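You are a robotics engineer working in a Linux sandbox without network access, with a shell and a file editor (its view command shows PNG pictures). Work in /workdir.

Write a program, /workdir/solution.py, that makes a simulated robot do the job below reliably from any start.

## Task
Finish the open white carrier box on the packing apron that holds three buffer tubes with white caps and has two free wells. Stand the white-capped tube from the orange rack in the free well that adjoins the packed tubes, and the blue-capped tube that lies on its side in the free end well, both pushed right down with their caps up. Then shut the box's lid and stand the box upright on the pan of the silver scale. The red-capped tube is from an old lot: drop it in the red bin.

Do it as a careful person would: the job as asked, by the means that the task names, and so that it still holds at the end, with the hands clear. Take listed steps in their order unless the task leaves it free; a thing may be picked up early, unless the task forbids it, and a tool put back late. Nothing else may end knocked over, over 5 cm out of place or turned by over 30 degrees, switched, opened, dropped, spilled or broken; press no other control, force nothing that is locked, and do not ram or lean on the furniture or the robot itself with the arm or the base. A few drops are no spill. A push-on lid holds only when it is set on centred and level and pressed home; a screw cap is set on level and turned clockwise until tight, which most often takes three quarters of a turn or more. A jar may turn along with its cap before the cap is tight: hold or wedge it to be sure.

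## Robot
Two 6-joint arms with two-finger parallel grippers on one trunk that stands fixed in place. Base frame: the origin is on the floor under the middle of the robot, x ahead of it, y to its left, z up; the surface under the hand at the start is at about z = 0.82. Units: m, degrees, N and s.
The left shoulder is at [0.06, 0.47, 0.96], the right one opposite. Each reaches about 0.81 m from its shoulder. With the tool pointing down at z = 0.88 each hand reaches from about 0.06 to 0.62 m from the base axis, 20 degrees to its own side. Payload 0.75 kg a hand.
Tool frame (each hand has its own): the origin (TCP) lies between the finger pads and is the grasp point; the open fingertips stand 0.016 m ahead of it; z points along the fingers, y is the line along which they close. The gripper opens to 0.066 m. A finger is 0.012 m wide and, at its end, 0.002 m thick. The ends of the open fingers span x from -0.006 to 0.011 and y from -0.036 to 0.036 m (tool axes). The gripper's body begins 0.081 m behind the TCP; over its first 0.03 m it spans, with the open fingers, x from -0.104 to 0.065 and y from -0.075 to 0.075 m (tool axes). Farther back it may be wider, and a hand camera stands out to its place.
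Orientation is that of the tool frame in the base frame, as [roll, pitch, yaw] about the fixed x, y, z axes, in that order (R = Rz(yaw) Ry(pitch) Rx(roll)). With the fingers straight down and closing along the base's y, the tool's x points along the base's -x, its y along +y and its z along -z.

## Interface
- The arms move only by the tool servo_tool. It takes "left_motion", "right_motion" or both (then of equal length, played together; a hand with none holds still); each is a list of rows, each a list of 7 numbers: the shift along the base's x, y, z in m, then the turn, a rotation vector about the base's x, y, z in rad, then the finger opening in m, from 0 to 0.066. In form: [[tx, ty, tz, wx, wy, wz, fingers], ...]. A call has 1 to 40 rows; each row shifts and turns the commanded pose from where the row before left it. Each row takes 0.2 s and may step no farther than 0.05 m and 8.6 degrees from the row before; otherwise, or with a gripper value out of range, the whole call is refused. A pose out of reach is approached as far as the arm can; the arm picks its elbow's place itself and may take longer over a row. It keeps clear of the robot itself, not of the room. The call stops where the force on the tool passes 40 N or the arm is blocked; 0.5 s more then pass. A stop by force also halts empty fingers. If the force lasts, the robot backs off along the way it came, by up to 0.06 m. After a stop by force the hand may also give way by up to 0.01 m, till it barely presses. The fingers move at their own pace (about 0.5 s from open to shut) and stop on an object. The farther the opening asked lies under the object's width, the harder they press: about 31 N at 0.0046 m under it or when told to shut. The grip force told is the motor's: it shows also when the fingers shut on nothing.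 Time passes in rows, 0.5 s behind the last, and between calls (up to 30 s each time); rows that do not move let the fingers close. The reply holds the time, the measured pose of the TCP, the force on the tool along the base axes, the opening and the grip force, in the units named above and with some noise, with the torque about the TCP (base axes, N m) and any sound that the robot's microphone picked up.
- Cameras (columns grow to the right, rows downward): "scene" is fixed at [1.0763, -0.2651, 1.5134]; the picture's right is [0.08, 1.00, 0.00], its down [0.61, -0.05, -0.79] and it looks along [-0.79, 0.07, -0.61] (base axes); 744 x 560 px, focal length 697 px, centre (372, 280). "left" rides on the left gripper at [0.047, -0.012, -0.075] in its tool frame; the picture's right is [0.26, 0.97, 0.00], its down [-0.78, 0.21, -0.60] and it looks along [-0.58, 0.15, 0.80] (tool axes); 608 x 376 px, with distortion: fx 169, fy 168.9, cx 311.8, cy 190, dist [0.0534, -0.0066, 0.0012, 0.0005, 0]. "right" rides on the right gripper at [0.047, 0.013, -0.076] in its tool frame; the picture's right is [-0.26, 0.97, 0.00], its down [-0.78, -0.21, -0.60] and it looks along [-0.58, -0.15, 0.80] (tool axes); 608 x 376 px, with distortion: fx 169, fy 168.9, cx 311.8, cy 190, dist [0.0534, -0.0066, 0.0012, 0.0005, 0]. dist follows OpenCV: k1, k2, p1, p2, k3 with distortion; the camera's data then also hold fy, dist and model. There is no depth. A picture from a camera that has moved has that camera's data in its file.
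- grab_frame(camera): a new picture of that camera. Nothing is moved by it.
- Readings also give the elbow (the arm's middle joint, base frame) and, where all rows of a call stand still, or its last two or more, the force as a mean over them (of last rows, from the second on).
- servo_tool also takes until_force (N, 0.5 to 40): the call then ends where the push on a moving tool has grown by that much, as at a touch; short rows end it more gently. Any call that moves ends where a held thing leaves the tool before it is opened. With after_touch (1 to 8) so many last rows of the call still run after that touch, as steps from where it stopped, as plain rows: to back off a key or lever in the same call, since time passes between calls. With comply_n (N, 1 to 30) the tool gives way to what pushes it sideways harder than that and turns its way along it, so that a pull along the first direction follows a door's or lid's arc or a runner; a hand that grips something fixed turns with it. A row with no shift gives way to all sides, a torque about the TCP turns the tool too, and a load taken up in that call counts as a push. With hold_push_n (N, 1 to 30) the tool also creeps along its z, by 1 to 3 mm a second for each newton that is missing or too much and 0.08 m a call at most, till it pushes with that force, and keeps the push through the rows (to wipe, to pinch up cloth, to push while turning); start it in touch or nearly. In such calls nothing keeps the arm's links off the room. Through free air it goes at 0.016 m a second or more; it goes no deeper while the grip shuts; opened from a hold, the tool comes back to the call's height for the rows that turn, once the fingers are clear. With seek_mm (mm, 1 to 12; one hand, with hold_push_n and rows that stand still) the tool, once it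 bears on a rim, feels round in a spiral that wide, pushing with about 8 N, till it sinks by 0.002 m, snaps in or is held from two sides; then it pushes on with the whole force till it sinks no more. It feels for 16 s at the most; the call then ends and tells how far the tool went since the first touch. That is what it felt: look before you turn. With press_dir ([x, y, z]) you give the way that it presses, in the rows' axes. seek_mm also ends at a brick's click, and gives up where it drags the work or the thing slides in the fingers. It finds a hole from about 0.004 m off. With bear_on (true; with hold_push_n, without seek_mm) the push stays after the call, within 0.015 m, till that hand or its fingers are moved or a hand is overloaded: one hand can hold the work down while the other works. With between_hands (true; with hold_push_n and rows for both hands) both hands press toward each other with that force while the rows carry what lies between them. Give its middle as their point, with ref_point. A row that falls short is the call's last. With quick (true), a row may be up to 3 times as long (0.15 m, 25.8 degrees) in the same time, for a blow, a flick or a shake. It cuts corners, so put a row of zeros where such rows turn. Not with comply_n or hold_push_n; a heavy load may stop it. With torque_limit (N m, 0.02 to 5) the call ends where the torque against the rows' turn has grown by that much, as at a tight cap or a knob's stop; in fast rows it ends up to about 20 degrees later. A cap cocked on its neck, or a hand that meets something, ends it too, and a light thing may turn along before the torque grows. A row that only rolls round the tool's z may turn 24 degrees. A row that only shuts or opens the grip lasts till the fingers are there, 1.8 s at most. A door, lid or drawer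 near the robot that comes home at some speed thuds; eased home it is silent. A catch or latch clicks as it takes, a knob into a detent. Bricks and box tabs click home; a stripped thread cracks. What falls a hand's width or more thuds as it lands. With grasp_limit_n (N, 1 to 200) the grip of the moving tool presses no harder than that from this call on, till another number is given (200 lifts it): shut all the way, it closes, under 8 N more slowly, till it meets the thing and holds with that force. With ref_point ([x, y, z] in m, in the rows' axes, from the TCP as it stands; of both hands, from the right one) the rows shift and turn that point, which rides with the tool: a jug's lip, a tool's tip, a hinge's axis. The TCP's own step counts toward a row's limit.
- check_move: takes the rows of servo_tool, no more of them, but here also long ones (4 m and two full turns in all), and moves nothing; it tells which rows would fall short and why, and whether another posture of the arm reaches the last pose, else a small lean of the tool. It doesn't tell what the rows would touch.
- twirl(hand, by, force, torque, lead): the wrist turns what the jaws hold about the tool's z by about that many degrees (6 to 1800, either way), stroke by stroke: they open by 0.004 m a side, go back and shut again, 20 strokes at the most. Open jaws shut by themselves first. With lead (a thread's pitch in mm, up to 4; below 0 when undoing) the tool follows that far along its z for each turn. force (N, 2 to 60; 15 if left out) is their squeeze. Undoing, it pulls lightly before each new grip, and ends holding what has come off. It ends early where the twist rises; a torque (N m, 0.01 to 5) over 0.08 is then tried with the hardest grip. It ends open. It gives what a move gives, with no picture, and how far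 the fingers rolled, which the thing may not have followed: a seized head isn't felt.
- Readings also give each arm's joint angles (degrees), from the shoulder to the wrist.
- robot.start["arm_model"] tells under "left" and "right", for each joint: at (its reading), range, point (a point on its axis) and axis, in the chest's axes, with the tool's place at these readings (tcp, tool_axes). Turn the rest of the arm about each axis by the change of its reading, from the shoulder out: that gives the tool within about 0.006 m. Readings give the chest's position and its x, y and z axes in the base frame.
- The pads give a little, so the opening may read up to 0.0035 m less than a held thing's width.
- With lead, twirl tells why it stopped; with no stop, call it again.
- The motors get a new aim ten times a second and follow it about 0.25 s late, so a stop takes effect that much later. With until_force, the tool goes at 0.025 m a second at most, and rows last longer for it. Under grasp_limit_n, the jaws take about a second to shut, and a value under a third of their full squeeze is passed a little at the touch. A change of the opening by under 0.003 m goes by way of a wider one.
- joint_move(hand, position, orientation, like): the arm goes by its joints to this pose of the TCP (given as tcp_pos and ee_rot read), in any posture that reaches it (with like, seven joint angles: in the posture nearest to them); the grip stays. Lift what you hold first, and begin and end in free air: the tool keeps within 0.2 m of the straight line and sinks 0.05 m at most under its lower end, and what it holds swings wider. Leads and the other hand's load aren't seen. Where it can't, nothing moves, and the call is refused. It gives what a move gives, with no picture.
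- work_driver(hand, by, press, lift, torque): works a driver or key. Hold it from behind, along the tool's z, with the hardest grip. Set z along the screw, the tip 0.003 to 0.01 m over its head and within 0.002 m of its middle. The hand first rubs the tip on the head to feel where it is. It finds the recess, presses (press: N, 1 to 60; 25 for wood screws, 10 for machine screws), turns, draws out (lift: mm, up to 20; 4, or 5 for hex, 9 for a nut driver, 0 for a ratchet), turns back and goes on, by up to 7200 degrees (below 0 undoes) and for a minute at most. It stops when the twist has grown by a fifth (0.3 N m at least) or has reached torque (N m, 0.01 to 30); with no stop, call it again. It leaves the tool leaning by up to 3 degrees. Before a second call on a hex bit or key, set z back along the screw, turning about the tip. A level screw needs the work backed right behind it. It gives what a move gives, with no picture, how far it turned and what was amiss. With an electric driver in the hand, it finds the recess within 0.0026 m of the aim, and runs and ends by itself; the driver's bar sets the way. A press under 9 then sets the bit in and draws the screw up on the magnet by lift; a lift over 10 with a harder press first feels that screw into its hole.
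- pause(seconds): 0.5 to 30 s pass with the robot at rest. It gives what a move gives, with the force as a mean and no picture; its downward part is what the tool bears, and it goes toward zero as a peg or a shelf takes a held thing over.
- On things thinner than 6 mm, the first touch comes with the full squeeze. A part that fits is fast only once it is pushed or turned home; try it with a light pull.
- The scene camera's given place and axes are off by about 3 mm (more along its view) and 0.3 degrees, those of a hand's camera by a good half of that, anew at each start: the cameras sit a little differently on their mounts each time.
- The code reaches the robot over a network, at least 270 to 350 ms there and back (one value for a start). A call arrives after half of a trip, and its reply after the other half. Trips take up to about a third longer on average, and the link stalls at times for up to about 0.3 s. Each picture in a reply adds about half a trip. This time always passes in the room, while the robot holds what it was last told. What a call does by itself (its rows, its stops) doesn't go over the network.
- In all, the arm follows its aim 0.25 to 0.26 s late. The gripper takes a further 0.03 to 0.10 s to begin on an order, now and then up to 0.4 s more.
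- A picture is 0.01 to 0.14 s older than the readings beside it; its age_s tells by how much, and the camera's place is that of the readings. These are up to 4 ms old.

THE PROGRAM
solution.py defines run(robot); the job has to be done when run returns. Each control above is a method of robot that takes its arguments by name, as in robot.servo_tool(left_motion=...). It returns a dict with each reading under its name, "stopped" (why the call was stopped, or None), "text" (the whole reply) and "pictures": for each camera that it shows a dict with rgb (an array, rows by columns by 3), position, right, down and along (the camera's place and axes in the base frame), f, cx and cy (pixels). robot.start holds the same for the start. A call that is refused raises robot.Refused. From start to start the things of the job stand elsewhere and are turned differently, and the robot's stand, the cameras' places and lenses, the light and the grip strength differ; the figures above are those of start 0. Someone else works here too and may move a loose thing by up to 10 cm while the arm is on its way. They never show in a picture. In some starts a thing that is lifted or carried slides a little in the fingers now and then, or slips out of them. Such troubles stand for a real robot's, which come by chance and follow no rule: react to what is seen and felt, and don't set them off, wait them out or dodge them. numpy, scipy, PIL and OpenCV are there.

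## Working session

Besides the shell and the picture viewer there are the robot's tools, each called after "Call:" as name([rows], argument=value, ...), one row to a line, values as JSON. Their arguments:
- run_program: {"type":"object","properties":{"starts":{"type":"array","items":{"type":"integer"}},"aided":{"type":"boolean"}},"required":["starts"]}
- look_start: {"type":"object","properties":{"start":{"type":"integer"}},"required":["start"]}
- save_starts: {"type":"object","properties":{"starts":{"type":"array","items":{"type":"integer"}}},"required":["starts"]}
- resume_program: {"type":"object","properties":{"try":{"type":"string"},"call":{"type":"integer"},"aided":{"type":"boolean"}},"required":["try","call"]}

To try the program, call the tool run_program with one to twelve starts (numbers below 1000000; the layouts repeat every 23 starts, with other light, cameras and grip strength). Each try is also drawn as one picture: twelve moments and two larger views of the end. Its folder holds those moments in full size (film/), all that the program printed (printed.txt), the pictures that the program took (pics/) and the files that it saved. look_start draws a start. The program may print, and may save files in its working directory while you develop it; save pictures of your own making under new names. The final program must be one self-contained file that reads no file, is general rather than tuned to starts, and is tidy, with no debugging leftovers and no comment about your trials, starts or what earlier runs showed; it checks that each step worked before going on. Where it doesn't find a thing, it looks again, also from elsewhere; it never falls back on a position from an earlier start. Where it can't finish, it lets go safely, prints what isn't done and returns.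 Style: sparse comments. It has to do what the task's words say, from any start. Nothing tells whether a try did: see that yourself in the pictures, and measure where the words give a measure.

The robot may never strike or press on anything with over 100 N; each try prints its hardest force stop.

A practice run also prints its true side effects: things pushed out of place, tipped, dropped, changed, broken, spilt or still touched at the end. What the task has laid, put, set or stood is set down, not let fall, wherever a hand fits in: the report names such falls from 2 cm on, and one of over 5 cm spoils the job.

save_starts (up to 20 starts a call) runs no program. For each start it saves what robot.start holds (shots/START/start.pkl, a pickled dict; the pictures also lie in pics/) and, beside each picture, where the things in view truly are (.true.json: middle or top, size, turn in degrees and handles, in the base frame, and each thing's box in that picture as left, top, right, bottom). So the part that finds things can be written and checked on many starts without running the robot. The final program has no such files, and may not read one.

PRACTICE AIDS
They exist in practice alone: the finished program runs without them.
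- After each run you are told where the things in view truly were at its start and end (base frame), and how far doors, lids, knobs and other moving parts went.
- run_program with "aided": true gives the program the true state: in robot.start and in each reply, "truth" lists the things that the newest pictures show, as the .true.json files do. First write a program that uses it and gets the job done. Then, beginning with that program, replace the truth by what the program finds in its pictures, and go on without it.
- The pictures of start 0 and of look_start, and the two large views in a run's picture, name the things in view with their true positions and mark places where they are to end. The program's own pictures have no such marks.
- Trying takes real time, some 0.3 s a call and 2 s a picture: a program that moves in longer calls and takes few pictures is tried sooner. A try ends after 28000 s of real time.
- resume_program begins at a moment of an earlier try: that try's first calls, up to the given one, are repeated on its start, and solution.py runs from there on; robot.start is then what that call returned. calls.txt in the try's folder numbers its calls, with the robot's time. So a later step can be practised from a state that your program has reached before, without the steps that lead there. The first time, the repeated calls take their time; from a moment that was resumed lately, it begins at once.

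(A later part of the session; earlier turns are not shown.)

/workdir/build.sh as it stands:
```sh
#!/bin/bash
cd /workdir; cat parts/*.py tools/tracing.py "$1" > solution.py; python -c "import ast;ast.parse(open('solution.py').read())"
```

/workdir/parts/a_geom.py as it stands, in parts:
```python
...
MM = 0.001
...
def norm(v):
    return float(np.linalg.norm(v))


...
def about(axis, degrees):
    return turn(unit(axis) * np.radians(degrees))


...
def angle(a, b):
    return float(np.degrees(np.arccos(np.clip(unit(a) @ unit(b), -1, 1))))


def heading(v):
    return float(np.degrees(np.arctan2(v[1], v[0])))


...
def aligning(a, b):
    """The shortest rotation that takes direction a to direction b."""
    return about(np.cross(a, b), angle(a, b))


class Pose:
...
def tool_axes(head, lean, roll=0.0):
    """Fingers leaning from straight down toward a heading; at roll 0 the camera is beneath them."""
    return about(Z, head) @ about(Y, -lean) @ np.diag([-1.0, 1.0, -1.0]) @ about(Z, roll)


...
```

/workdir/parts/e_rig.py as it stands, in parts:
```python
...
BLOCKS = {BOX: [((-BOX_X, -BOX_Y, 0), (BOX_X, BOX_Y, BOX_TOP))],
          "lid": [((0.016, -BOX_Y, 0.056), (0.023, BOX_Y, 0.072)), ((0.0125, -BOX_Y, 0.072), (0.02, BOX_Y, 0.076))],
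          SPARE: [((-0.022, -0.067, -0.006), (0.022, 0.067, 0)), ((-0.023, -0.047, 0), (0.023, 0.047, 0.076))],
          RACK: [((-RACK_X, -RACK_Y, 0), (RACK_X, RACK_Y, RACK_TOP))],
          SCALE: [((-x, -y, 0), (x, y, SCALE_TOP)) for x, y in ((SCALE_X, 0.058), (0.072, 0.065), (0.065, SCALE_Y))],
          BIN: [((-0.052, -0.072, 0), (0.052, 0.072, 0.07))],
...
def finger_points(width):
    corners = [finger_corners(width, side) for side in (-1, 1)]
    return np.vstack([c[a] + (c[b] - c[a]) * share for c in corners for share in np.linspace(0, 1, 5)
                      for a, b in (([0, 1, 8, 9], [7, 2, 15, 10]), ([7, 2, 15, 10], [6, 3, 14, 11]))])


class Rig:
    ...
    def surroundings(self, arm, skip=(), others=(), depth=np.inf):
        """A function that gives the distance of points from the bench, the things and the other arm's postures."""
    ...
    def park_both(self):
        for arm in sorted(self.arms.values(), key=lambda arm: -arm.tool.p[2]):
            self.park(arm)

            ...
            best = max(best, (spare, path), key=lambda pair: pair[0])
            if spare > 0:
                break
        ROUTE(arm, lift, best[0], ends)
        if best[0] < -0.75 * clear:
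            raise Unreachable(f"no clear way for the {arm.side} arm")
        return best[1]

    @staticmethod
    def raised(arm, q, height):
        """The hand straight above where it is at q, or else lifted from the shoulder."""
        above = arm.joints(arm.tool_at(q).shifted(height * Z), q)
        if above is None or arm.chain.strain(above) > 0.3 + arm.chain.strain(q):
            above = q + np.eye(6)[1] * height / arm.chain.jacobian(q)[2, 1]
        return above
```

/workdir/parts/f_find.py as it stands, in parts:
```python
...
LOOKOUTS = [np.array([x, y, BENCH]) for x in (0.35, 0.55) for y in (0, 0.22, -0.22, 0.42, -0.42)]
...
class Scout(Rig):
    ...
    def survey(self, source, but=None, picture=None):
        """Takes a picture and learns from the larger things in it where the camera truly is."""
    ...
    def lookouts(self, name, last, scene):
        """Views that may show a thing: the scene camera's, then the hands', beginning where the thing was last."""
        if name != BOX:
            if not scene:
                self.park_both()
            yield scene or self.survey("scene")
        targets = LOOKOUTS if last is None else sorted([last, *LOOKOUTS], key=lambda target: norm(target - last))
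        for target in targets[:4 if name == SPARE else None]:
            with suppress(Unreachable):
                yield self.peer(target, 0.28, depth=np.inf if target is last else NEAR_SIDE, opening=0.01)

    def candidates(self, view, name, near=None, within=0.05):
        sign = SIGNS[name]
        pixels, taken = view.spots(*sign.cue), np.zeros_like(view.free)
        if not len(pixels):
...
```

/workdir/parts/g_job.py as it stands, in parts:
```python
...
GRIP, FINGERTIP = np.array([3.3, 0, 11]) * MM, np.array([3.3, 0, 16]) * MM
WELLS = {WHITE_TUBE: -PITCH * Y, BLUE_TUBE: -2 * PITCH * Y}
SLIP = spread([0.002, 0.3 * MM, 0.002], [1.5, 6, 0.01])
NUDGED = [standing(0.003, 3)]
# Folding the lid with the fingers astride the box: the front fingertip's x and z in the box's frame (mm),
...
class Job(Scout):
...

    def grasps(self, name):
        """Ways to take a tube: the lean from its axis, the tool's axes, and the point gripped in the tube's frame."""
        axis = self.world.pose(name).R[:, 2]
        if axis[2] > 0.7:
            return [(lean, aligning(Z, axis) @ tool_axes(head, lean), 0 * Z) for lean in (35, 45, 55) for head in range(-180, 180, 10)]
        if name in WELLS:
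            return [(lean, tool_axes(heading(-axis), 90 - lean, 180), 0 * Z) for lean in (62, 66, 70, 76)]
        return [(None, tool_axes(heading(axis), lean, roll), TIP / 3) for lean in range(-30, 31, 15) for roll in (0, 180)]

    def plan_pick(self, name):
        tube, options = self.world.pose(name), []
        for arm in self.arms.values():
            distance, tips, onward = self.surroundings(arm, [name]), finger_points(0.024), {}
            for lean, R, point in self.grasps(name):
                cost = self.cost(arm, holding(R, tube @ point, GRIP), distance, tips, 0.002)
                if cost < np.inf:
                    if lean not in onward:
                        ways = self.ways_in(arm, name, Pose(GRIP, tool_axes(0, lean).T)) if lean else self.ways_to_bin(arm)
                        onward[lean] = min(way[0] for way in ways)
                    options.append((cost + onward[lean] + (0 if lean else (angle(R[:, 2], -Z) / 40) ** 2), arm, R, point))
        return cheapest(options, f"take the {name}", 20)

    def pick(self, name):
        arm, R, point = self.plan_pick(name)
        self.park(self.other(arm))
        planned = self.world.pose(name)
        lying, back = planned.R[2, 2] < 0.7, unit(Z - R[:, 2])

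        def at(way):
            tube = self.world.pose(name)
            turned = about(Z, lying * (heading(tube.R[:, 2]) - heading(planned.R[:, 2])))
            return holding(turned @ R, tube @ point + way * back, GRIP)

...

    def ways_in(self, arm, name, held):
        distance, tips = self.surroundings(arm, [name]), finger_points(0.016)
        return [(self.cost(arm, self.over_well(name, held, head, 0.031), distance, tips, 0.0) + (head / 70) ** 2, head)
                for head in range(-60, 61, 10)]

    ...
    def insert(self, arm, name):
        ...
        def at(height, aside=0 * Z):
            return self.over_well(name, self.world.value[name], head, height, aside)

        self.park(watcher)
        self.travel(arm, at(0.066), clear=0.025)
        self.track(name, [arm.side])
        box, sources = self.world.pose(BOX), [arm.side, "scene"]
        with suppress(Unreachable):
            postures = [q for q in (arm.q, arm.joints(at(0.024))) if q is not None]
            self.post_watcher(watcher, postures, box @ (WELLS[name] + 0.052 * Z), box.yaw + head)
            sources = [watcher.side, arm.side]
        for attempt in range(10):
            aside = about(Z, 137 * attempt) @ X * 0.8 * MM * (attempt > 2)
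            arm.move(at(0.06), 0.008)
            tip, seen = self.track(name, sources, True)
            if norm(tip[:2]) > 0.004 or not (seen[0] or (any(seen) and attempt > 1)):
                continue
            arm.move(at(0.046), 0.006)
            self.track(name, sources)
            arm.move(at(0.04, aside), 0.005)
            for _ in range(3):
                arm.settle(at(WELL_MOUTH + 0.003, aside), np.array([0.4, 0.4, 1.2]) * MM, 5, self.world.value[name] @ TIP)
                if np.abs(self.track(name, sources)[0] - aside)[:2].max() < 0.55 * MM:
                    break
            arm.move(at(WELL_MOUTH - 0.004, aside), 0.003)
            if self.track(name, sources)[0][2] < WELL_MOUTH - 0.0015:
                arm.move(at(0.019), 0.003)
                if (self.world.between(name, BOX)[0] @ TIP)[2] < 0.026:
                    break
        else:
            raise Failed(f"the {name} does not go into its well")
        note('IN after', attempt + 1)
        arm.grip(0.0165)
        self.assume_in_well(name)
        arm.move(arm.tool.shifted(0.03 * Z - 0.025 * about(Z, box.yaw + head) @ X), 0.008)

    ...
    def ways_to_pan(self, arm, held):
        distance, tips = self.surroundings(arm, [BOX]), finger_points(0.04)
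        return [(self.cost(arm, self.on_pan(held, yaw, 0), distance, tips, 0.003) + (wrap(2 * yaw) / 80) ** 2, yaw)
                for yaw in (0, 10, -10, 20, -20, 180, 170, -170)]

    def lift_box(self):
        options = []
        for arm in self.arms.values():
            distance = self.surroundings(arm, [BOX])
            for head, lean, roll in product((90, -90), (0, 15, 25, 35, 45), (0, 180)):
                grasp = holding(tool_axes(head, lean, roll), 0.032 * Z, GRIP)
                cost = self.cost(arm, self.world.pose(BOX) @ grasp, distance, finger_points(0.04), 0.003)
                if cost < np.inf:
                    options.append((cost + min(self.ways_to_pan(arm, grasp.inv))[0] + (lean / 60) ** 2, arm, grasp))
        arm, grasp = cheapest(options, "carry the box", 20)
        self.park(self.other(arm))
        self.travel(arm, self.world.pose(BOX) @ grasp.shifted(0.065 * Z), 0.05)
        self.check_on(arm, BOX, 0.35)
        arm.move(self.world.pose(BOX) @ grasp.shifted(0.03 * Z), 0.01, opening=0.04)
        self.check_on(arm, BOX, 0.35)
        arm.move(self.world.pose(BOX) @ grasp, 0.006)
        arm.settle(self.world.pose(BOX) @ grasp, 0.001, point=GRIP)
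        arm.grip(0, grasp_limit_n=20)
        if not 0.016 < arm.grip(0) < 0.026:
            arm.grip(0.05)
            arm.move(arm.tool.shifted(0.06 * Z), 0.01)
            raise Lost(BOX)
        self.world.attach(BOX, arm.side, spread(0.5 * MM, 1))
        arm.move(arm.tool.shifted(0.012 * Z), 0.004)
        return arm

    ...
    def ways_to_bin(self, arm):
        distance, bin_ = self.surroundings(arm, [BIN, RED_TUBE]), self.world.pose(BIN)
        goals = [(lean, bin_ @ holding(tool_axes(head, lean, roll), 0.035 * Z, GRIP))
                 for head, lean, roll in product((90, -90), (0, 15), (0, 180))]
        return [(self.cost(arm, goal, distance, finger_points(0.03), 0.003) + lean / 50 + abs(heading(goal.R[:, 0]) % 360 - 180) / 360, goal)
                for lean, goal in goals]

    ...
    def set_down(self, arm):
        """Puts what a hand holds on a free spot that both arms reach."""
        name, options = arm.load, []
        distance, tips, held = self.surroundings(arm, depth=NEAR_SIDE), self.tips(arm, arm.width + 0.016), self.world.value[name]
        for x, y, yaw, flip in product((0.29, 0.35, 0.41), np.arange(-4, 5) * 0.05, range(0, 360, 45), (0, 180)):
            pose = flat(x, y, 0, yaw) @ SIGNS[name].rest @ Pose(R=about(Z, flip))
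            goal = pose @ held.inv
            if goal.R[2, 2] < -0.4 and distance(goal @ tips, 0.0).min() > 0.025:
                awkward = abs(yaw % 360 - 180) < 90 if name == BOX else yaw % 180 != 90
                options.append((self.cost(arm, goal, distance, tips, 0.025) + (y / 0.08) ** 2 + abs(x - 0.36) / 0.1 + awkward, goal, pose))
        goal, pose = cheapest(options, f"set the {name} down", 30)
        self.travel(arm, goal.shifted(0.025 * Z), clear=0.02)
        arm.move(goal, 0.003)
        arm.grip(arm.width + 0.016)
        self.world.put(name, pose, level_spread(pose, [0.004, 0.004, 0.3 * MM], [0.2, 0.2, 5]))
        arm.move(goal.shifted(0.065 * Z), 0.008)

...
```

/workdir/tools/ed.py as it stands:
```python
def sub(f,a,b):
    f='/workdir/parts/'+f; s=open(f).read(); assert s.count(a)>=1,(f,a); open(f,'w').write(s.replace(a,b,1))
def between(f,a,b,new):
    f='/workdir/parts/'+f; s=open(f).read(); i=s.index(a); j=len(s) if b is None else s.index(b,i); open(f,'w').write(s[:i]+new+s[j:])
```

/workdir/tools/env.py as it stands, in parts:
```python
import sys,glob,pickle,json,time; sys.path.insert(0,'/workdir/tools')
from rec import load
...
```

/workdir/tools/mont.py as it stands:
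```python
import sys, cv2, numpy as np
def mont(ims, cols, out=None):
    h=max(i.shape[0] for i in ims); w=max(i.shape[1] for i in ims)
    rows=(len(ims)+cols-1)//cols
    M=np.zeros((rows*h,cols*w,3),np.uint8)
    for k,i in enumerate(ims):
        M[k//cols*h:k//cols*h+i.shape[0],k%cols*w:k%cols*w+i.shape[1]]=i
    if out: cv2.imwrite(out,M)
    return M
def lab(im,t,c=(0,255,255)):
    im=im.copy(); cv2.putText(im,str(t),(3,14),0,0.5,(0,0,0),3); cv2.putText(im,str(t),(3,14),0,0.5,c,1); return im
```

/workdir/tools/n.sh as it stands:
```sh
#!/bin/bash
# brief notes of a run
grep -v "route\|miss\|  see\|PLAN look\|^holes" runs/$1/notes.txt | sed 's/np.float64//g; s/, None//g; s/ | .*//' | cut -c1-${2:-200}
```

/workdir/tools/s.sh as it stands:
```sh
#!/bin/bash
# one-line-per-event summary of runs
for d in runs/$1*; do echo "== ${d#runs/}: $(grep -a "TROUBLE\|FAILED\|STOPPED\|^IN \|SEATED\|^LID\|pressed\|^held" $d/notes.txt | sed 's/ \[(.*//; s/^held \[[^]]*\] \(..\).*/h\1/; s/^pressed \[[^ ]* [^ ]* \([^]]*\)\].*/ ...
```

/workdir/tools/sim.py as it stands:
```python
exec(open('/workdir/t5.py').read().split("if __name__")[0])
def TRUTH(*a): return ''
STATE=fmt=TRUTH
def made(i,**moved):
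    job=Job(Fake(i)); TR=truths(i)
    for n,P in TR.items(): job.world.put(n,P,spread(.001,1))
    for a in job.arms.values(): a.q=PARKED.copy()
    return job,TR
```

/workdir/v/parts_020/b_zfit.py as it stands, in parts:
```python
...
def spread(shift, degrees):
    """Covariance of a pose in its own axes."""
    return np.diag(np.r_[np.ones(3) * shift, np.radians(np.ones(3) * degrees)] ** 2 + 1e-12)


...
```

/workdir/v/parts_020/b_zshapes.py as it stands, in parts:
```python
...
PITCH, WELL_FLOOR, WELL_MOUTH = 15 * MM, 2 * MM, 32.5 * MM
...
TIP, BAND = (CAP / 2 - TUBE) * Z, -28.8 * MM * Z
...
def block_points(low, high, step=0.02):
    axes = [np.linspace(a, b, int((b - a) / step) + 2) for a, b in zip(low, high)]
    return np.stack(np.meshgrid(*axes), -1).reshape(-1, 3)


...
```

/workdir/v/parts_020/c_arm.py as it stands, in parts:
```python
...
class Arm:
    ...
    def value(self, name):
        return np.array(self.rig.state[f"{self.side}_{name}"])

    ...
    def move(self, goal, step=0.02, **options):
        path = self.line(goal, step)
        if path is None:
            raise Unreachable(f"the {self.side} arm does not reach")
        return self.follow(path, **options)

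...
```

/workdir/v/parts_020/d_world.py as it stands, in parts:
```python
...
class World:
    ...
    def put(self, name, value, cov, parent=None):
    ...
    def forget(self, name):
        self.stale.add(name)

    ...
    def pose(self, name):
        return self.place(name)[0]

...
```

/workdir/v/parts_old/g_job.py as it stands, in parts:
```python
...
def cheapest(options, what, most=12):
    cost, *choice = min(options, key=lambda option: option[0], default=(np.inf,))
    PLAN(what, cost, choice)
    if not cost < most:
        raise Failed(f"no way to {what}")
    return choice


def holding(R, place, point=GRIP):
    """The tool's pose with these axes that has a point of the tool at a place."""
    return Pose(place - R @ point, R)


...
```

```bash
cd /workdir; cat > /tmp/e.py <<'E'
import sys; sys.path.insert(0,'/workdir/tools')
from ed import *
between('g_job.py','    def grasps(self, name):','    def pick(self','''    def grasps(self, name):
        """Ways to take a tube: the lean from its axis if by the cap, the tool's axes, the point gripped in the tube's frame."""
        axis = self.world.pose(name).R[:, 2]
        if axis[2] > 0.7:
            return [(lean, aligning(Z, axis) @ tool_axes(head, lean), 0 * Z) for lean in (35, 45, 55) for head in range(-180, 180, 10)]
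        by_cap = [(lean, tool_axes(heading(-axis), 90 - lean, 180), 0 * Z) for lean in (62, 66, 70, 76, 83)]
        by_waist = [(None, tool_axes(heading(axis), lean, roll), TIP / 3) for lean in range(-45, 46, 15) for roll in (0, 180)]
        return by_waist + by_cap * (name in WELLS)

    def plan_pick(self, name):
        tube, options = self.world.pose(name), []
        for arm in self.arms.values():
            distance, tips, onward = self.surroundings(arm, [name]), finger_points(0.024), {}
            for lean, R, point in self.grasps(name):
                cost = self.cost(arm, holding(R, tube @ point, GRIP), distance, tips, 0.002)
                if cost < np.inf:
                    if lean not in onward:
                        held = Pose(GRIP, tool_axes(0, lean or 0).T)
                        ways = self.ways_to_bin(arm) if name == RED_TUBE else self.ways_in(arm, name, held) if lean else []
                        onward[lean] = min([REGRASP] + [way[0] for way in ways])
                    options.append((cost + onward[lean] + (0 if lean else (angle(R[:, 2], -Z) / 40) ** 2), arm, R, point))
        return cheapest(options, f"take the {name}", 30)

''')
sub('g_job.py','''NUDGED = [''','''REGRASP = 5  # the cost of having to set a thing down and take it anew
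NUDGED = [''')
sub('g_job.py','''        distance, tips = self.surroundings(arm, [name]), finger_points(0.016)
''','''        if self.below_cap(held) > 0.008:
            return []
        distance, tips = self.surroundings(arm, [name]), finger_points(0.016)
''')
sub('g_job.py','''    def ways_in(self''','''    @staticmethod
    def below_cap(held):
        """How much lower than by its cap a tube is held."""
        return max(-(held.inv @ GRIP)[2] - 0.001, 0)

    def ways_in(self''')
sub('g_job.py','''                arm.move(at(0.019), 0.003)
                if (self.world.between(name, BOX)[0] @ TIP)[2] < 0.026:''','''                arm.move(at(0.019 + self.below_cap(self.world.value[name])), 0.003)
                if (self.world.between(name, BOX)[0] @ TIP)[2] < WELL_MOUTH - 0.004:''')
sub('g_job.py','''        for attempt in range(10):
            aside = about(Z, 137 * attempt) @ X * 0.8 * MM * (attempt > 2)''','''        for attempt in range(12):
            aside = about(Z, 137 * attempt - 94) @ X * 0.45 * MM * np.sqrt(max(attempt - 1, 0))''')
sub('g_job.py','''cost + min(self.ways_to_pan(arm, grasp.inv))[0] + ''','''cost + min(REGRASP, min(self.ways_to_pan(arm, grasp.inv))[0]) + ''')
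sub('g_job.py','''                awkward = abs(yaw % 360 - 180) < 90 if name == BOX else yaw % 180 != 90
''','''                awkward = 2 + 2 * pose.R[0] @ (-X if name == BOX else Z)
''')
sub('f_find.py','''        if name != BOX:
            if not scene:
                self.park_both()
            yield scene or self.survey("scene")
        targets = LOOKOUTS if last is None else sorted([last, *LOOKOUTS], key=lambda target: norm(target - last))
        for target in targets[:4 if name == SPARE else None]:
            with suppress(Unreachable):
''','''        targets = LOOKOUTS if last is None else sorted([last, *LOOKOUTS], key=lambda target: norm(target - last))
        for i, target in enumerate(targets[:4 if name == SPARE else None]):
            if name != BOX and i in (0, 2):
                if i or not scene:
                    self.park_both()
                yield self.survey("scene") if i or not scene else scene
            with suppress(Unreachable):
''')
E
python /tmp/e.py; export OMP_NUM_THREADS=1; cat > t6.py <<'E'
exec(open('tools/sim.py').read())
def PLAN(what,cost,choice): C.append((cost,choice))
rng=np.random.default_rng(int(sys.argv[1]))
for i in map(int,sys.argv[2:]):
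  job,TR=made(i); job.world.forget(RED_TUBE); bad=0; out=[]
  for t in range(40):
    r=.1*np.sqrt(rng.uniform(.16,1)); a=rng.uniform(0,360); h=rng.uniform(-180,180)
    c=np.array([.433,TR[BOX].p[1]-.153,.8265])+about(Z,a)@X*r; R=tool_axes(h,92); P=Pose(c+.019*R[:,2],R)
    job.world.put(BLUE_TUBE,P,spread(.001,1)); arm=job.arms['left']
    gap=job.surroundings(arm,[BLUE_TUBE])(P@block_points(*BLOCKS[BLUE_TUBE][0],.005),0).min()
    if gap<.005: continue
    C=[]
    try: job.plan_pick(BLUE_TUBE)
    except Failed: pass
    cost,ch=C[-1]
    out.append('%.1f%s'%(cost,'' if not ch else ch[0].side[0]+'wc'[int(norm(ch[2])==0)])+('' if cost<9 else '(%.3f %.3f h%d gap%.0f)'%(c[0],c[1]-TR[BOX].p[1],h,gap*1e3)))
  print(i,*out,flush=True)
E
python t6.py 0 2 5 & python t6.py 1 1 20; wait
```

```text
1 0.2rc 11.5lw(0.396 -0.062 h-27 gap10) 2.7rc 0.1rc 10.1lw(0.482 -0.098 h-34 gap22) 3.7lc 0.1rc 1.7lc 5.6rw 0.9rc 8.2lc 0.6rc 5.1rw 5.6lc 10.9lw(0.482 -0.125 h127 gap26) 4.4rc 5.5rw 0.1rc 9.9lw(0.491 -0.073 h-6 gap12) 3.0rc 5.1rw 0.1rc 10.5lw(0.470 -0.075 h-37 gap34) 5.0rc 1.1rc 4.1lc 11.1lw(0.493 -0.091 h-44 gap13)
2 0.1rc 2.2rc 0.1rc 1.6rc 0.0rc 0.0rc 1.3rc 0.1rc 0.2rc 5.6rw 0.9rc 0.1rc 6.0rw 0.9rc 0.1rc 5.2rw 0.6rc 5.3rw 0.3rc 69.6rw(0.506 -0.089 h82 gap12) 0.1rc 0.2rc 0.4rc 0.1rc 0.0rc 0.0rc 0.0rc 0.8rc
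20 2.2lc 0.1lc 0.7lc 3.7lc 6.4lw 0.3lc 0.1lc 3.4lc 0.1lc 11.8lw(0.499 -0.087 h84 gap19) 0.1lc 0.1lc 0.2lc 1.6lc 0.1lc 3.9lc 0.1lc 4.0lc 2.6lc 3.7lc 3.2lc 2.7lc 1.6lc 1.3lc 2.5lc 0.2lc 0.1lc 0.1lc 3.5lc 0.1lc
5 0.0lc 0.7rc 1.0rc 5.2rw 2.0lc 0.4rc 0.2rc 1.0lc 0.2rc 5.8rw 8.0lc 5.6lw 7.0rw 6.6lw 3.7rc 5.1rw 5.8rw 1.2lc 5.4rw 6.3lw 8.5rw 2.3lc 0.2rc 0.0lc 5.4rw 7.6lw 5.1rw 5.3lw 0.2lc 0.0lc
```

```bash
cd /workdir; ./build.sh exp0.py; python -c "import solution"
```

```text
(no output)
```

Call:
run_program(starts=[28,0,40,53], aided=true)

```text
start 28: the program ran to its end; ended at 487 s after 164 calls; force stops 0; side effects: none; picture: runs/022_start28/film.png
truly, at the start (base frame, m): packed small tube middle [0.636, -0.062, 0.846], turned -90.0 degrees; fourth well of the carrier box in dial pocket 3 top [0.4, 0.115, 0.822], turned -90.0 degrees; loose small tube middle [0.433, -0.023, 0.826], turned 0.0 degrees; last well of the carrier box in dial pocket 3 top [0.4, 0.1, 0.822], turned -90.0 degrees; box lid middle [0.417, 0.13, 0.883], turned to 120.0 degrees (shut 0.0, open 115.0); carrier box middle [0.4, 0.13, 0.845], turned -90.0 degrees; check scale pan top [0.368, -0.13, 0.838], turned -90.0 degrees; red-capped old-lot tube middle [0.53, -0.281, 0.83], turned -101.0 degrees; reject bin middle [0.274, -0.382, 0.855], turned 9.0 degrees; check scale tare button middle [0.292, -0.175, 0.839], slid to -0.0 (shut 0.0, open 0.002); check scale middle [0.35, -0.13, 0.829], turned -90.0 degrees; packed small tube middle [0.4, 0.13, 0.845], turned -16.0 degrees; packed small tube middle [0.4, 0.145, 0.845], turned -53.0 degrees; packed small tube middle [0.4, 0.16, 0.845], turned -90.0 degrees; steel tray middle [0.535, -0.285, 0.828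], turned -95.0 degrees; box lid middle [0.567, 0.05, 0.889], turned to 120.0 degrees (shut 0.0, open 115.0)
truly, at the end (base frame, m): box lid middle [0.366, -0.131, 0.889], turned to -0.0 degrees (shut 0.0, open 115.0); carrier box middle [0.368, -0.131, 0.863], turned -80.0 degrees; check scale pan top [0.368, -0.13, 0.838], turned -90.0 degrees; red-capped old-lot tube middle [0.272, -0.373, 0.83], turned 3.0 degrees; reject bin middle [0.274, -0.382, 0.855], turned 9.0 degrees; print button middle [0.513, -0.515, 0.9], slid to -0.0 (shut 0.0, open 0.004); index button middle [0.546, 0.513, 0.895], slid to -0.0 (shut 0.0, open 0.004); check button middle [0.546, 0.449, 0.895], slid to -0.0 (shut 0.0, open 0.004); reset button middle [0.546, 0.577, 0.895], slid to -0.0 (shut 0.0, open 0.004); emergency stop button middle [0.55, 0.641, 0.916], slid to 0.0 (shut 0.0, open 0.007); printer lid middle [0.591, -0.485, 0.902], turned to -0.0 degrees (shut 0.0, open 105.0); label printer middle [0.551, -0.485, 0.857], turned -90.0 degrees; label printer cord middle [0.546, -0.622, 0.831]; label printer plug middle [0.602, -0.677, 0.872], turned -90.0 degrees; steel tray middle [0.535, -0.285, 0.828], turned -95.0 degrees; check scale tare button middle [0.292, -0.175, 0.839], slid to -0.0 (shut 0.0, open 0.002)
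truly, parts that move: box lid turns from 0 (shut) to 115 (open) degrees: 120 at the start, 120 to 120 on the way, 120 at the end; check scale tare button slides from 0 (shut) to 2 (open) mm: -0 at the start, -0 to -0 on the way, -0 at the end; box lid turns from 0 (shut) to 115 (open) degrees: 120 at the start, 120 to 120 on the way, 120 at the end; box lid turns from 0 (shut) to 115 (open) degrees: 120 at the start, -0 to 120 on the way, -0 at the end; print button slides from 0 (shut) to 4 (open) mm: -0 at the start, -0 to -0 on the way, -0 at the end; printer lid turns from 0 (shut) to 105 (open) degrees: -0 at the start, -0 to -0 on the way, -0 at the end; check button slides from 0 (shut) to 4 (open) mm: -0 at the start, -0 to -0 on the way, -0 at the end; index button slides from 0 (shut) to 4 (open) mm: -0 at the start, -0 to -0 on the way, -0 at the end

start 0: the program ran to its end; ended at 516 s after 205 calls; force stops 0; side effects: none; picture: runs/022_start0/film.png
truly, at the start (base frame, m): packed small tube middle [0.636, -0.112, 0.846], turned -90.0 degrees; fourth well of the carrier box in dial pocket 3 top [0.4, 0.065, 0.822], turned -90.0 degrees; loose small tube middle [0.433, -0.073, 0.826], turned 0.0 degrees; last well of the carrier box in dial pocket 3 top [0.4, 0.05, 0.822], turned -90.0 degrees; box lid middle [0.417, 0.08, 0.883], turned to 120.0 degrees (shut 0.0, open 115.0); carrier box middle [0.4, 0.08, 0.845], turned -90.0 degrees; check scale pan top [0.368, -0.18, 0.838], turned -90.0 degrees; red-capped old-lot tube middle [0.53, -0.331, 0.83], turned -101.0 degrees; reject bin middle [0.351, -0.458, 0.855], turned 18.0 degrees; packed small tube middle [0.4, 0.08, 0.845], turned -16.0 degrees; packed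 small tube middle [0.4, 0.095, 0.845], turned -53.0 degrees; packed small tube middle [0.4, 0.11, 0.845], turned -90.0 degrees; check scale tare button middle [0.292, -0.225, 0.839], slid to -0.0 (shut 0.0, open 0.002); check scale middle [0.35, -0.18, 0.829], turned -90.0 degrees; box lid middle [0.567, 0.0, 0.889], turned to 120.0 degrees (shut 0.0, open 115.0); carrier box middle [0.55, 0.0, 0.851], turned -90.0 degrees
truly, at the end (base frame, m): fourth well of the carrier box in dial pocket 3 top [0.368, -0.166, 0.84], turned 90.0 degrees; last well of the carrier box in dial pocket 3 top [0.368, -0.151, 0.84], turned 90.0 degrees; box lid middle [0.37, -0.181, 0.889], turned to -0.0 degrees (shut 0.0, open 115.0); carrier box middle [0.368, -0.181, 0.863], turned 90.0 degrees; check scale pan top [0.368, -0.18, 0.838], turned -90.0 degrees; red-capped old-lot tube middle [0.347, -0.452, 0.83], turned -161.0 degrees; reject bin middle [0.351, -0.458, 0.855], turned 18.0 degrees; print button middle [0.513, -0.565, 0.9], slid to -0.0 (shut 0.0, open 0.004); emergency stop button middle [0.55, 0.591, 0.916], slid to 0.0 (shut 0.0, open 0.007); printer lid middle [0.591, -0.535, 0.902], turned to -0.0 degrees (shut 0.0, open 105.0); label printer middle [0.551, -0.535, 0.857], turned -90.0 degrees; check scale tare button middle [0.292, -0.225, 0.839], slid to -0.0 (shut 0.0, open 0.002); steel tray middle [0.533, -0.342, 0.828], turned -95.0 degrees; label printer cord middle [0.545, -0.673, 0.831]; check scale middle [0.35, -0.18, 0.829], turned -90.0 degrees; air regulator knob middle [0.735, 0.53, 0.97], turned to 0.0 degrees (shut -540.0, open 360.0)
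truly, parts that move: box lid turns from 0 (shut) to 115 (open) degrees: 120 at the start, 120 to 120 on the way, 120 at the end; check scale tare button slides from 0 (shut) to 2 (open) mm: -0 at the start, -0 to -0 on the way, -0 at the end; box lid turns from 0 (shut) to 115 (open) degrees: 120 at the start, 120 to 120 on the way, 120 at the end; print button slides from 0 (shut) to 4 (open) mm: -0 at the start, -0 to -0 on the way, -0 at the end; printer lid turns from 0 (shut) to 105 (open) degrees: -0 at the start, -0 to -0 on the way, -0 at the end; box lid turns from 0 (shut) to 115 (open) degrees: 120 at the start, -0 to 120.1 on the way, -0 at the end; check button slides from 0 (shut) to 4 (open) mm: -0 at the start, -0 to -0 on the way, -0 at the end; emergency stop button slides from 0 (shut) to 7 (open) mm: 0 at the start, 0 to 0 on the way, 0 at the end

start 40: the program ran to its end; ended at 534 s after 85 calls; force stops 0; side effects: none; picture: runs/022_start40/film.png
truly, at the start (base frame, m): packed small tube middle [0.636, -0.112, 0.846], turned -90.0 degrees; fourth well of the carrier box in dial pocket 3 top [0.4, 0.065, 0.822], turned -90.0 degrees; loose small tube middle [0.433, -0.073, 0.826], turned 0.0 degrees; last well of the carrier box in dial pocket 3 top [0.4, 0.05, 0.822], turned -90.0 degrees; box lid middle [0.417, 0.08, 0.883], turned to 120.0 degrees (shut 0.0, open 115.0); carrier box middle [0.4, 0.08, 0.845], turned -90.0 degrees; check scale pan top [0.368, -0.18, 0.838], turned -90.0 degrees; red-capped old-lot tube middle [0.53, -0.331, 0.83], turned -101.0 degrees; reject bin middle [0.39, -0.412, 0.855], turned 176.0 degrees; check scale tare button middle [0.292, -0.225, 0.839], slid to -0.0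 (shut 0.0, open 0.002); packed small tube middle [0.4, 0.095, 0.845], turned -53.0 degrees; packed small tube middle [0.4, 0.08, 0.845], turned -16.0 degrees; packed small tube middle [0.4, 0.11, 0.845], turned -90.0 degrees; check scale middle [0.35, -0.18, 0.829], turned -90.0 degrees; box lid middle [0.567, 0.0, 0.889], turned to 120.0 degrees (shut 0.0, open 115.0); carrier box middle [0.55, 0.0, 0.851], turned -90.0 degrees
truly, at the end (base frame, m): packed small tube middle [0.636, -0.112, 0.846], turned -90.0 degrees; fourth well of the carrier box in dial pocket 3 top [0.4, 0.065, 0.822], turned -90.0 degrees; loose small tube middle [0.433, -0.073, 0.826], turned 0.0 degrees; last well of the carrier box in dial pocket 3 top [0.4, 0.05, 0.822], turned -90.0 degrees; box lid middle [0.417, 0.08, 0.883], turned to 120.0 degrees (shut 0.0, open 115.0); carrier box middle [0.4, 0.08, 0.845], turned -90.0 degrees; check scale pan top [0.368, -0.18, 0.838], turned -90.0 degrees; red-capped old-lot tube middle [0.389, -0.427, 0.83], turned -3.0 degrees; reject bin middle [0.39, -0.412, 0.855], turned 176.0 degrees; print button middle [0.513, -0.565, 0.9], slid to -0.0 (shut 0.0, open 0.004); index button middle [0.546, 0.463, 0.895], slid to -0.0 (shut 0.0, open 0.004); reset button middle [0.546, 0.527, 0.895], slid to -0.0 (shut 0.0, open 0.004); emergency stop button middle [0.55, 0.591, 0.916], slid to 0.0 (shut 0.0, open 0.007); check button middle [0.546, 0.399, 0.895], slid to -0.0 (shut 0.0, open 0.004); printer lid middle [0.591, -0.535, 0.902], turned to -0.0 degrees (shut 0.0, open 105.0); label printer middle [0.551, -0.535, 0.857], turned -90.0 degrees
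truly, parts that move: box lid turns from 0 (shut) to 115 (open) degrees: 120 at the start, 120 to 120 on the way, 120 at the end; check scale tare button slides from 0 (shut) to 2 (open) mm: -0 at the start, -0 to -0 on the way, -0 at the end; box lid turns from 0 (shut) to 115 (open) degrees: 120 at the start, 120 to 120 on the way, 120 at the end; print button slides from 0 (shut) to 4 (open) mm: -0 at the start, -0 to -0 on the way, -0 at the end; printer lid turns from 0 (shut) to 105 (open) degrees: -0 at the start, -0 to -0 on the way, -0 at the end; box lid turns from 0 (shut) to 115 (open) degrees: 120 at the start, 120 to 120 on the way, 120 at the end; check button slides from 0 (shut) to 4 (open) mm: -0 at the start, -0 to -0 on the way, -0 at the end; index button slides from 0 (shut) to 4 (open) mm: -0 at the start, -0 to -0 on the way, -0 at the end
Not done (the box is nowhere to be seen): stand the white-capped tube in its well, stand the blue-capped tube in its well, shut the lid, stand the box on the scale.

start 53: the program ran to its end; ended at 617 s after 190 calls; force stops 0; side effects: none; picture: runs/022_start53/film.png
truly, at the start (base frame, m): packed small tube middle [0.636, -0.062, 0.846], turned -90.0 degrees; fourth well of the carrier box in dial pocket 3 top [0.4, 0.115, 0.822], turned -90.0 degrees; loose small tube middle [0.433, -0.023, 0.826], turned 0.0 degrees; last well of the carrier box in dial pocket 3 top [0.4, 0.1, 0.822], turned -90.0 degrees; box lid middle [0.417, 0.13, 0.883], turned to 120.0 degrees (shut 0.0, open 115.0); carrier box middle [0.4, 0.13, 0.845], turned -90.0 degrees; check scale pan top [0.368, -0.13, 0.838], turned -90.0 degrees; red-capped old-lot tube middle [0.53, -0.281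, 0.83], turned -101.0 degrees; reject bin middle [0.273, -0.382, 0.855], turned 59.0 degrees; packed small tube middle [0.4, 0.13, 0.845], turned -16.0 degrees; packed small tube middle [0.4, 0.145, 0.845], turned -53.0 degrees; packed small tube middle [0.4, 0.16, 0.845], turned -90.0 degrees; shipping carton left flap middle [0.462, -0.919, 0.904], turned to 7.0 degrees (shut -90.0, open 60.0); shipping carton front flap middle [0.414, -0.997, 0.909], turned to 6.0 degrees (shut -90.0, open 60.0); print button middle [0.513, -0.515, 0.9], slid to -0.0 (shut 0.0, open 0.004); label printer plug middle [0.602, -0.678, 0.872], turned -90.0 degrees
truly, at the end (base frame, m): fourth well of the carrier box in dial pocket 3 top [0.405, 0.113, 0.822], turned -90.0 degrees; last well of the carrier box in dial pocket 3 top [0.405, 0.098, 0.822], turned -90.0 degrees; box lid middle [0.403, 0.128, 0.871], turned to -0.0 degrees (shut 0.0, open 115.0); carrier box middle [0.405, 0.128, 0.845], turned -90.0 degrees; check scale pan top [0.368, -0.13, 0.838], turned -90.0 degrees; red-capped old-lot tube middle [0.257, -0.379, 0.83], turned -115.0 degrees; reject bin middle [0.273, -0.382, 0.855], turned 59.0 degrees; print button middle [0.513, -0.515, 0.9], slid to -0.0 (shut 0.0, open 0.004); index button middle [0.546, 0.513, 0.895], slid to -0.0 (shut 0.0, open 0.004); check button middle [0.546, 0.448, 0.895], slid to -0.0 (shut 0.0, open 0.004); reset button middle [0.546, 0.577, 0.895], slid to -0.0 (shut 0.0, open 0.004); emergency stop button middle [0.55, 0.641, 0.916], slid to 0.0 (shut 0.0, open 0.007); printer lid middle [0.591, -0.485, 0.902], turned to -0.0 degrees (shut 0.0, open 105.0); label printer middle [0.551, -0.485, 0.857], turned -90.0 degrees; label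 printer cord middle [0.545, -0.623, 0.831]; feeder switch middle [0.636, 0.513, 0.901], turned to 0.0 degrees (shut 0.0, open 90.0)
truly, parts that move: box lid turns from 0 (shut) to 115 (open) degrees: 120 at the start, -0 to 120 on the way, -0 at the end; shipping carton left flap turns from -90 (shut) to 60 (open) degrees: 7 at the start, 7 to 7 on the way, 7 at the end; shipping carton front flap turns from -90 (shut) to 60 (open) degrees: 6 at the start, 6 to 6 on the way, 6 at the end; print button slides from 0 (shut) to 4 (open) mm: -0 at the start, -0 to -0 on the way, -0 at the end; printer lid turns from 0 (shut) to 105 (open) degrees: -0 at the start, -0 to -0 on the way, -0 at the end; box lid turns from 0 (shut) to 115 (open) degrees: 120 at the start, 120 to 120 on the way, 120 at the end; check scale tare button slides from 0 (shut) to 2 (open) mm: -0 at the start, -0 to -0 on the way, -0 at the end; box lid turns from 0 (shut) to 115 (open) degrees: 120 at the start, 120 to 120 on the way, 120 at the end
Not done (the box is nowhere to be seen): stand the box on the scale.
```

```bash
cd /workdir; tools/s.sh 022
```

```text
== 022_start0: h47;in3;S0.85 tint 0.10 proud 1.0;h75;in1;S0.36 tint 0.44 proud 0.3;p52.6;LID [0.67 0.57 0.28];h87;bin200
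== 022_start28: h54;in1;S0.88 tint 0.04 proud 0.3;h74;in1;S0.40 tint 0.40 proud 1.3;p52.6;LID [0.72 0.61 0.31];TROUBLE Lost('the red-capped tube is not where it was') 139;h88;bin212
== 022_start40: TROUBLE Missing('the box is nowhere to be seen') 62;FAILED the box is nowhere to be seen;h86;bin244
== 022_start53: h54;in2;S0.87 tint 0.09 proud 0.8;h69;in1;S0.46 tint 0.41 proud 0.3;p52.2;LID [0.63 0.54 0.28];TROUBLE Lost('the box is not where it was') 136;TROUBLE Missing('the box is nowhere to be seen') 165;FAILED the box is nowhere to be seen;h86;bin200
```

```bash
cd /workdir; tools/n.sh 022_start40 | head -30 | cut -c1-80; grep -v "route\|miss" runs/022_start53/notes.txt | sed -n '/^LID/,/HUNT 14/p' | cut -c1-170; grep -v "route\|miss" runs/022_start28/notes.txt | sed -n '/STEP drop/,/gripped/p' | sed 's/ | .*//' | cut -c1-120; python - <<'E'
import sys; sys.path.insert(0,'tools')
from mont import mont
import cv2,glob
fs=sorted(glob.glob('runs/022_start40/hunt/*_box.jpg'))[:4]+sorted(glob.glob('runs/022_start53/hunt/1*_box.jpg'))[:2]
ims=[cv2.imread(f) for f in fs]+[cv2.resize(cv2.imread(f),(608,376)) for f in sorted(glob.glob('runs/022_start53/tr/13[2-6]*_box.jpg'))[-3:]]
mont(ims,3,'v/a.png')
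E
```

```text
HUNT 0 s rack 0.51 (0.643 -0.158 85)
HUNT 0 s bin 0.60 (0.387 -0.407 176)
HUNT 0 s spare box 0.57 (0.555 0.020 -180)
HUNT 0 s scale 0.66 (0.351 -0.169 0)
HUNT 3 l box 0.01 (0.376 0.078 180)
HUNT 5 l box 0.56 (0.400 0.079 -1)
HUNT 7 l box 0.48 (0.404 0.086 -0)
HUNT 10 r box 0.60 (0.405 0.091 1)
HUNT 13 l box 0.46 (0.397 0.068 -1)
HUNT 16 r box -0.06 (0.524 -0.139 136)
HUNT 18 r box 0.11 (0.622 0.267 134)
HUNT 21 l box 0.02 (0.526 0.325 -93)
HUNT 24 r box 0.09 (0.534 -0.304 174)
HUNT 27 l box 0.09 (0.661 0.216 152)
HUNT 30 r box 0.10 (0.669 -0.186 -180)
STEP stand the white-capped tube in its well 30 219.2
HUNT 32 r box 0.61 (0.408 0.088 0)
HUNT 35 l box 0.45 (0.405 0.085 -0)
HUNT 37 l box 0.55 (0.404 0.084 -0)
HUNT 40 r box 0.62 (0.408 0.090 1)
HUNT 43 l box 0.44 (0.405 0.085 0)
HUNT 45 l box 0.53 (0.404 0.081 1)
HUNT 48 r box -0.05 (0.334 -0.264 -90)
HUNT 50 r box 0.17 (0.662 0.253 132)
HUNT 53 l box 0.13 (0.576 0.265 180)
HUNT 56 r box 0.14 (0.625 -0.522 124)
HUNT 59 l box 0.10 (0.687 0.261 62)
HUNT 62 r box 0.04 (0.667 -0.123 -179)
TROUBLE Missing('the box is nowhere to be seen') 62
FAILED the box is nowhere to be seen
LID [0.63 0.54 0.28] [([0.405, 0.128, 0.845], 0, -90.0), ([0.403, 0.128, 0.871], -0.0, None)]
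STEP stand the box on the scale 134 365.3
PLAN carry the box 0.66 ['left', '']
  see 136 l box 0.37/0.34 n67 [3.1 -2.2 2.9 -0.2 -0.4 0.3]  REJECT
TROUBLE Lost('the box is not where it was') 136
PLAN look there 0.28 ['left', '']
  see 138 l rack 0.21/0.21 n81 [1.5 -0.3 0.9 0.0 -0.1 -0.1]  REJECT
HUNT 138 l box 0.25 (0.532 -0.223 82) | 0.20 (0.506 0.458 151) | 0.18 (0.506 0.458 -30) | 0.18 (0.519 0.517 179)
PLAN look there 0.29 ['left', '']
  see 140 l rack 0.34/0.34 n131 [2.3 -1.4 0.5 -0.1 -0.1 -0.2]  REJECT
HUNT 140 l box 0.21 (0.384 0.166 -107) | 0.20 (0.383 0.164 77) | 0.19 (0.537 -0.053 -134) | 0.19 (0.538 -0.053 46)
STEP drop the red-capped tube in the bin 131 398.9
  see 133 s rack 0.49/0.49 n134 [-0.4 0.1 -0.5 -0.0 -0.2 -0.1]  
HUNT 133 s red-capped tube 0.77 (0.550 -0.286 -17)
PLAN look there 0.57 ['right', '']
HUNT 135 r red-capped tube 0.92 (0.548 -0.288 -18)
  see 135 r red 0.83/0.82 n88 [-2.4 0.0 0.1 0.0 -0.0 0.1]  
PLAN take the red-capped tube 0.23 ['right', 'h0 l0', '']
  see 137 r red 0.80/0.80 n88 [0.4 -0.5 0.3 -0.2 -0.0 -0.0]  
  see 139 r red 0.13/0.13 n88 [-0.3 0.8 0.7 0.1 -0.1 0.0]  REJECT
TROUBLE Lost('the red-capped tube is not where it was') 139
  see 141 s rack 0.50/0.50 n134 [-0.4 0.1 -0.5 -0.0 -0.2 -0.1]  
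HUNT 141 s red-capped tube 0.71 (0.547 -0.274 -104)
PLAN look there 0.57 ['right', '']
HUNT 143 r red-capped tube 0.81 (0.545 -0.277 -105)
  see 143 r red 0.81/0.80 n85 [-1.1 0.0 -0.0 0.1 0.1 0.0]  
PLAN take the red-capped tube 0.23 ['right', 'h0 l0', '']
  see 145 r red 0.74/0.74 n88 [0.7 -0.8 0.2 -0.0 -0.0 -0.1]  
  see 147 r red 0.68/0.67 n88 [-0.3 -0.5 0.3 -0.1 0.1 -0.0]  
  see 149 r red 0.65/0.65 n88 [-0.3 -0.1 0.1 0.0 0.1 0.0]  
gripped 0.0089 [-11.0 -0.1 12.3]
```

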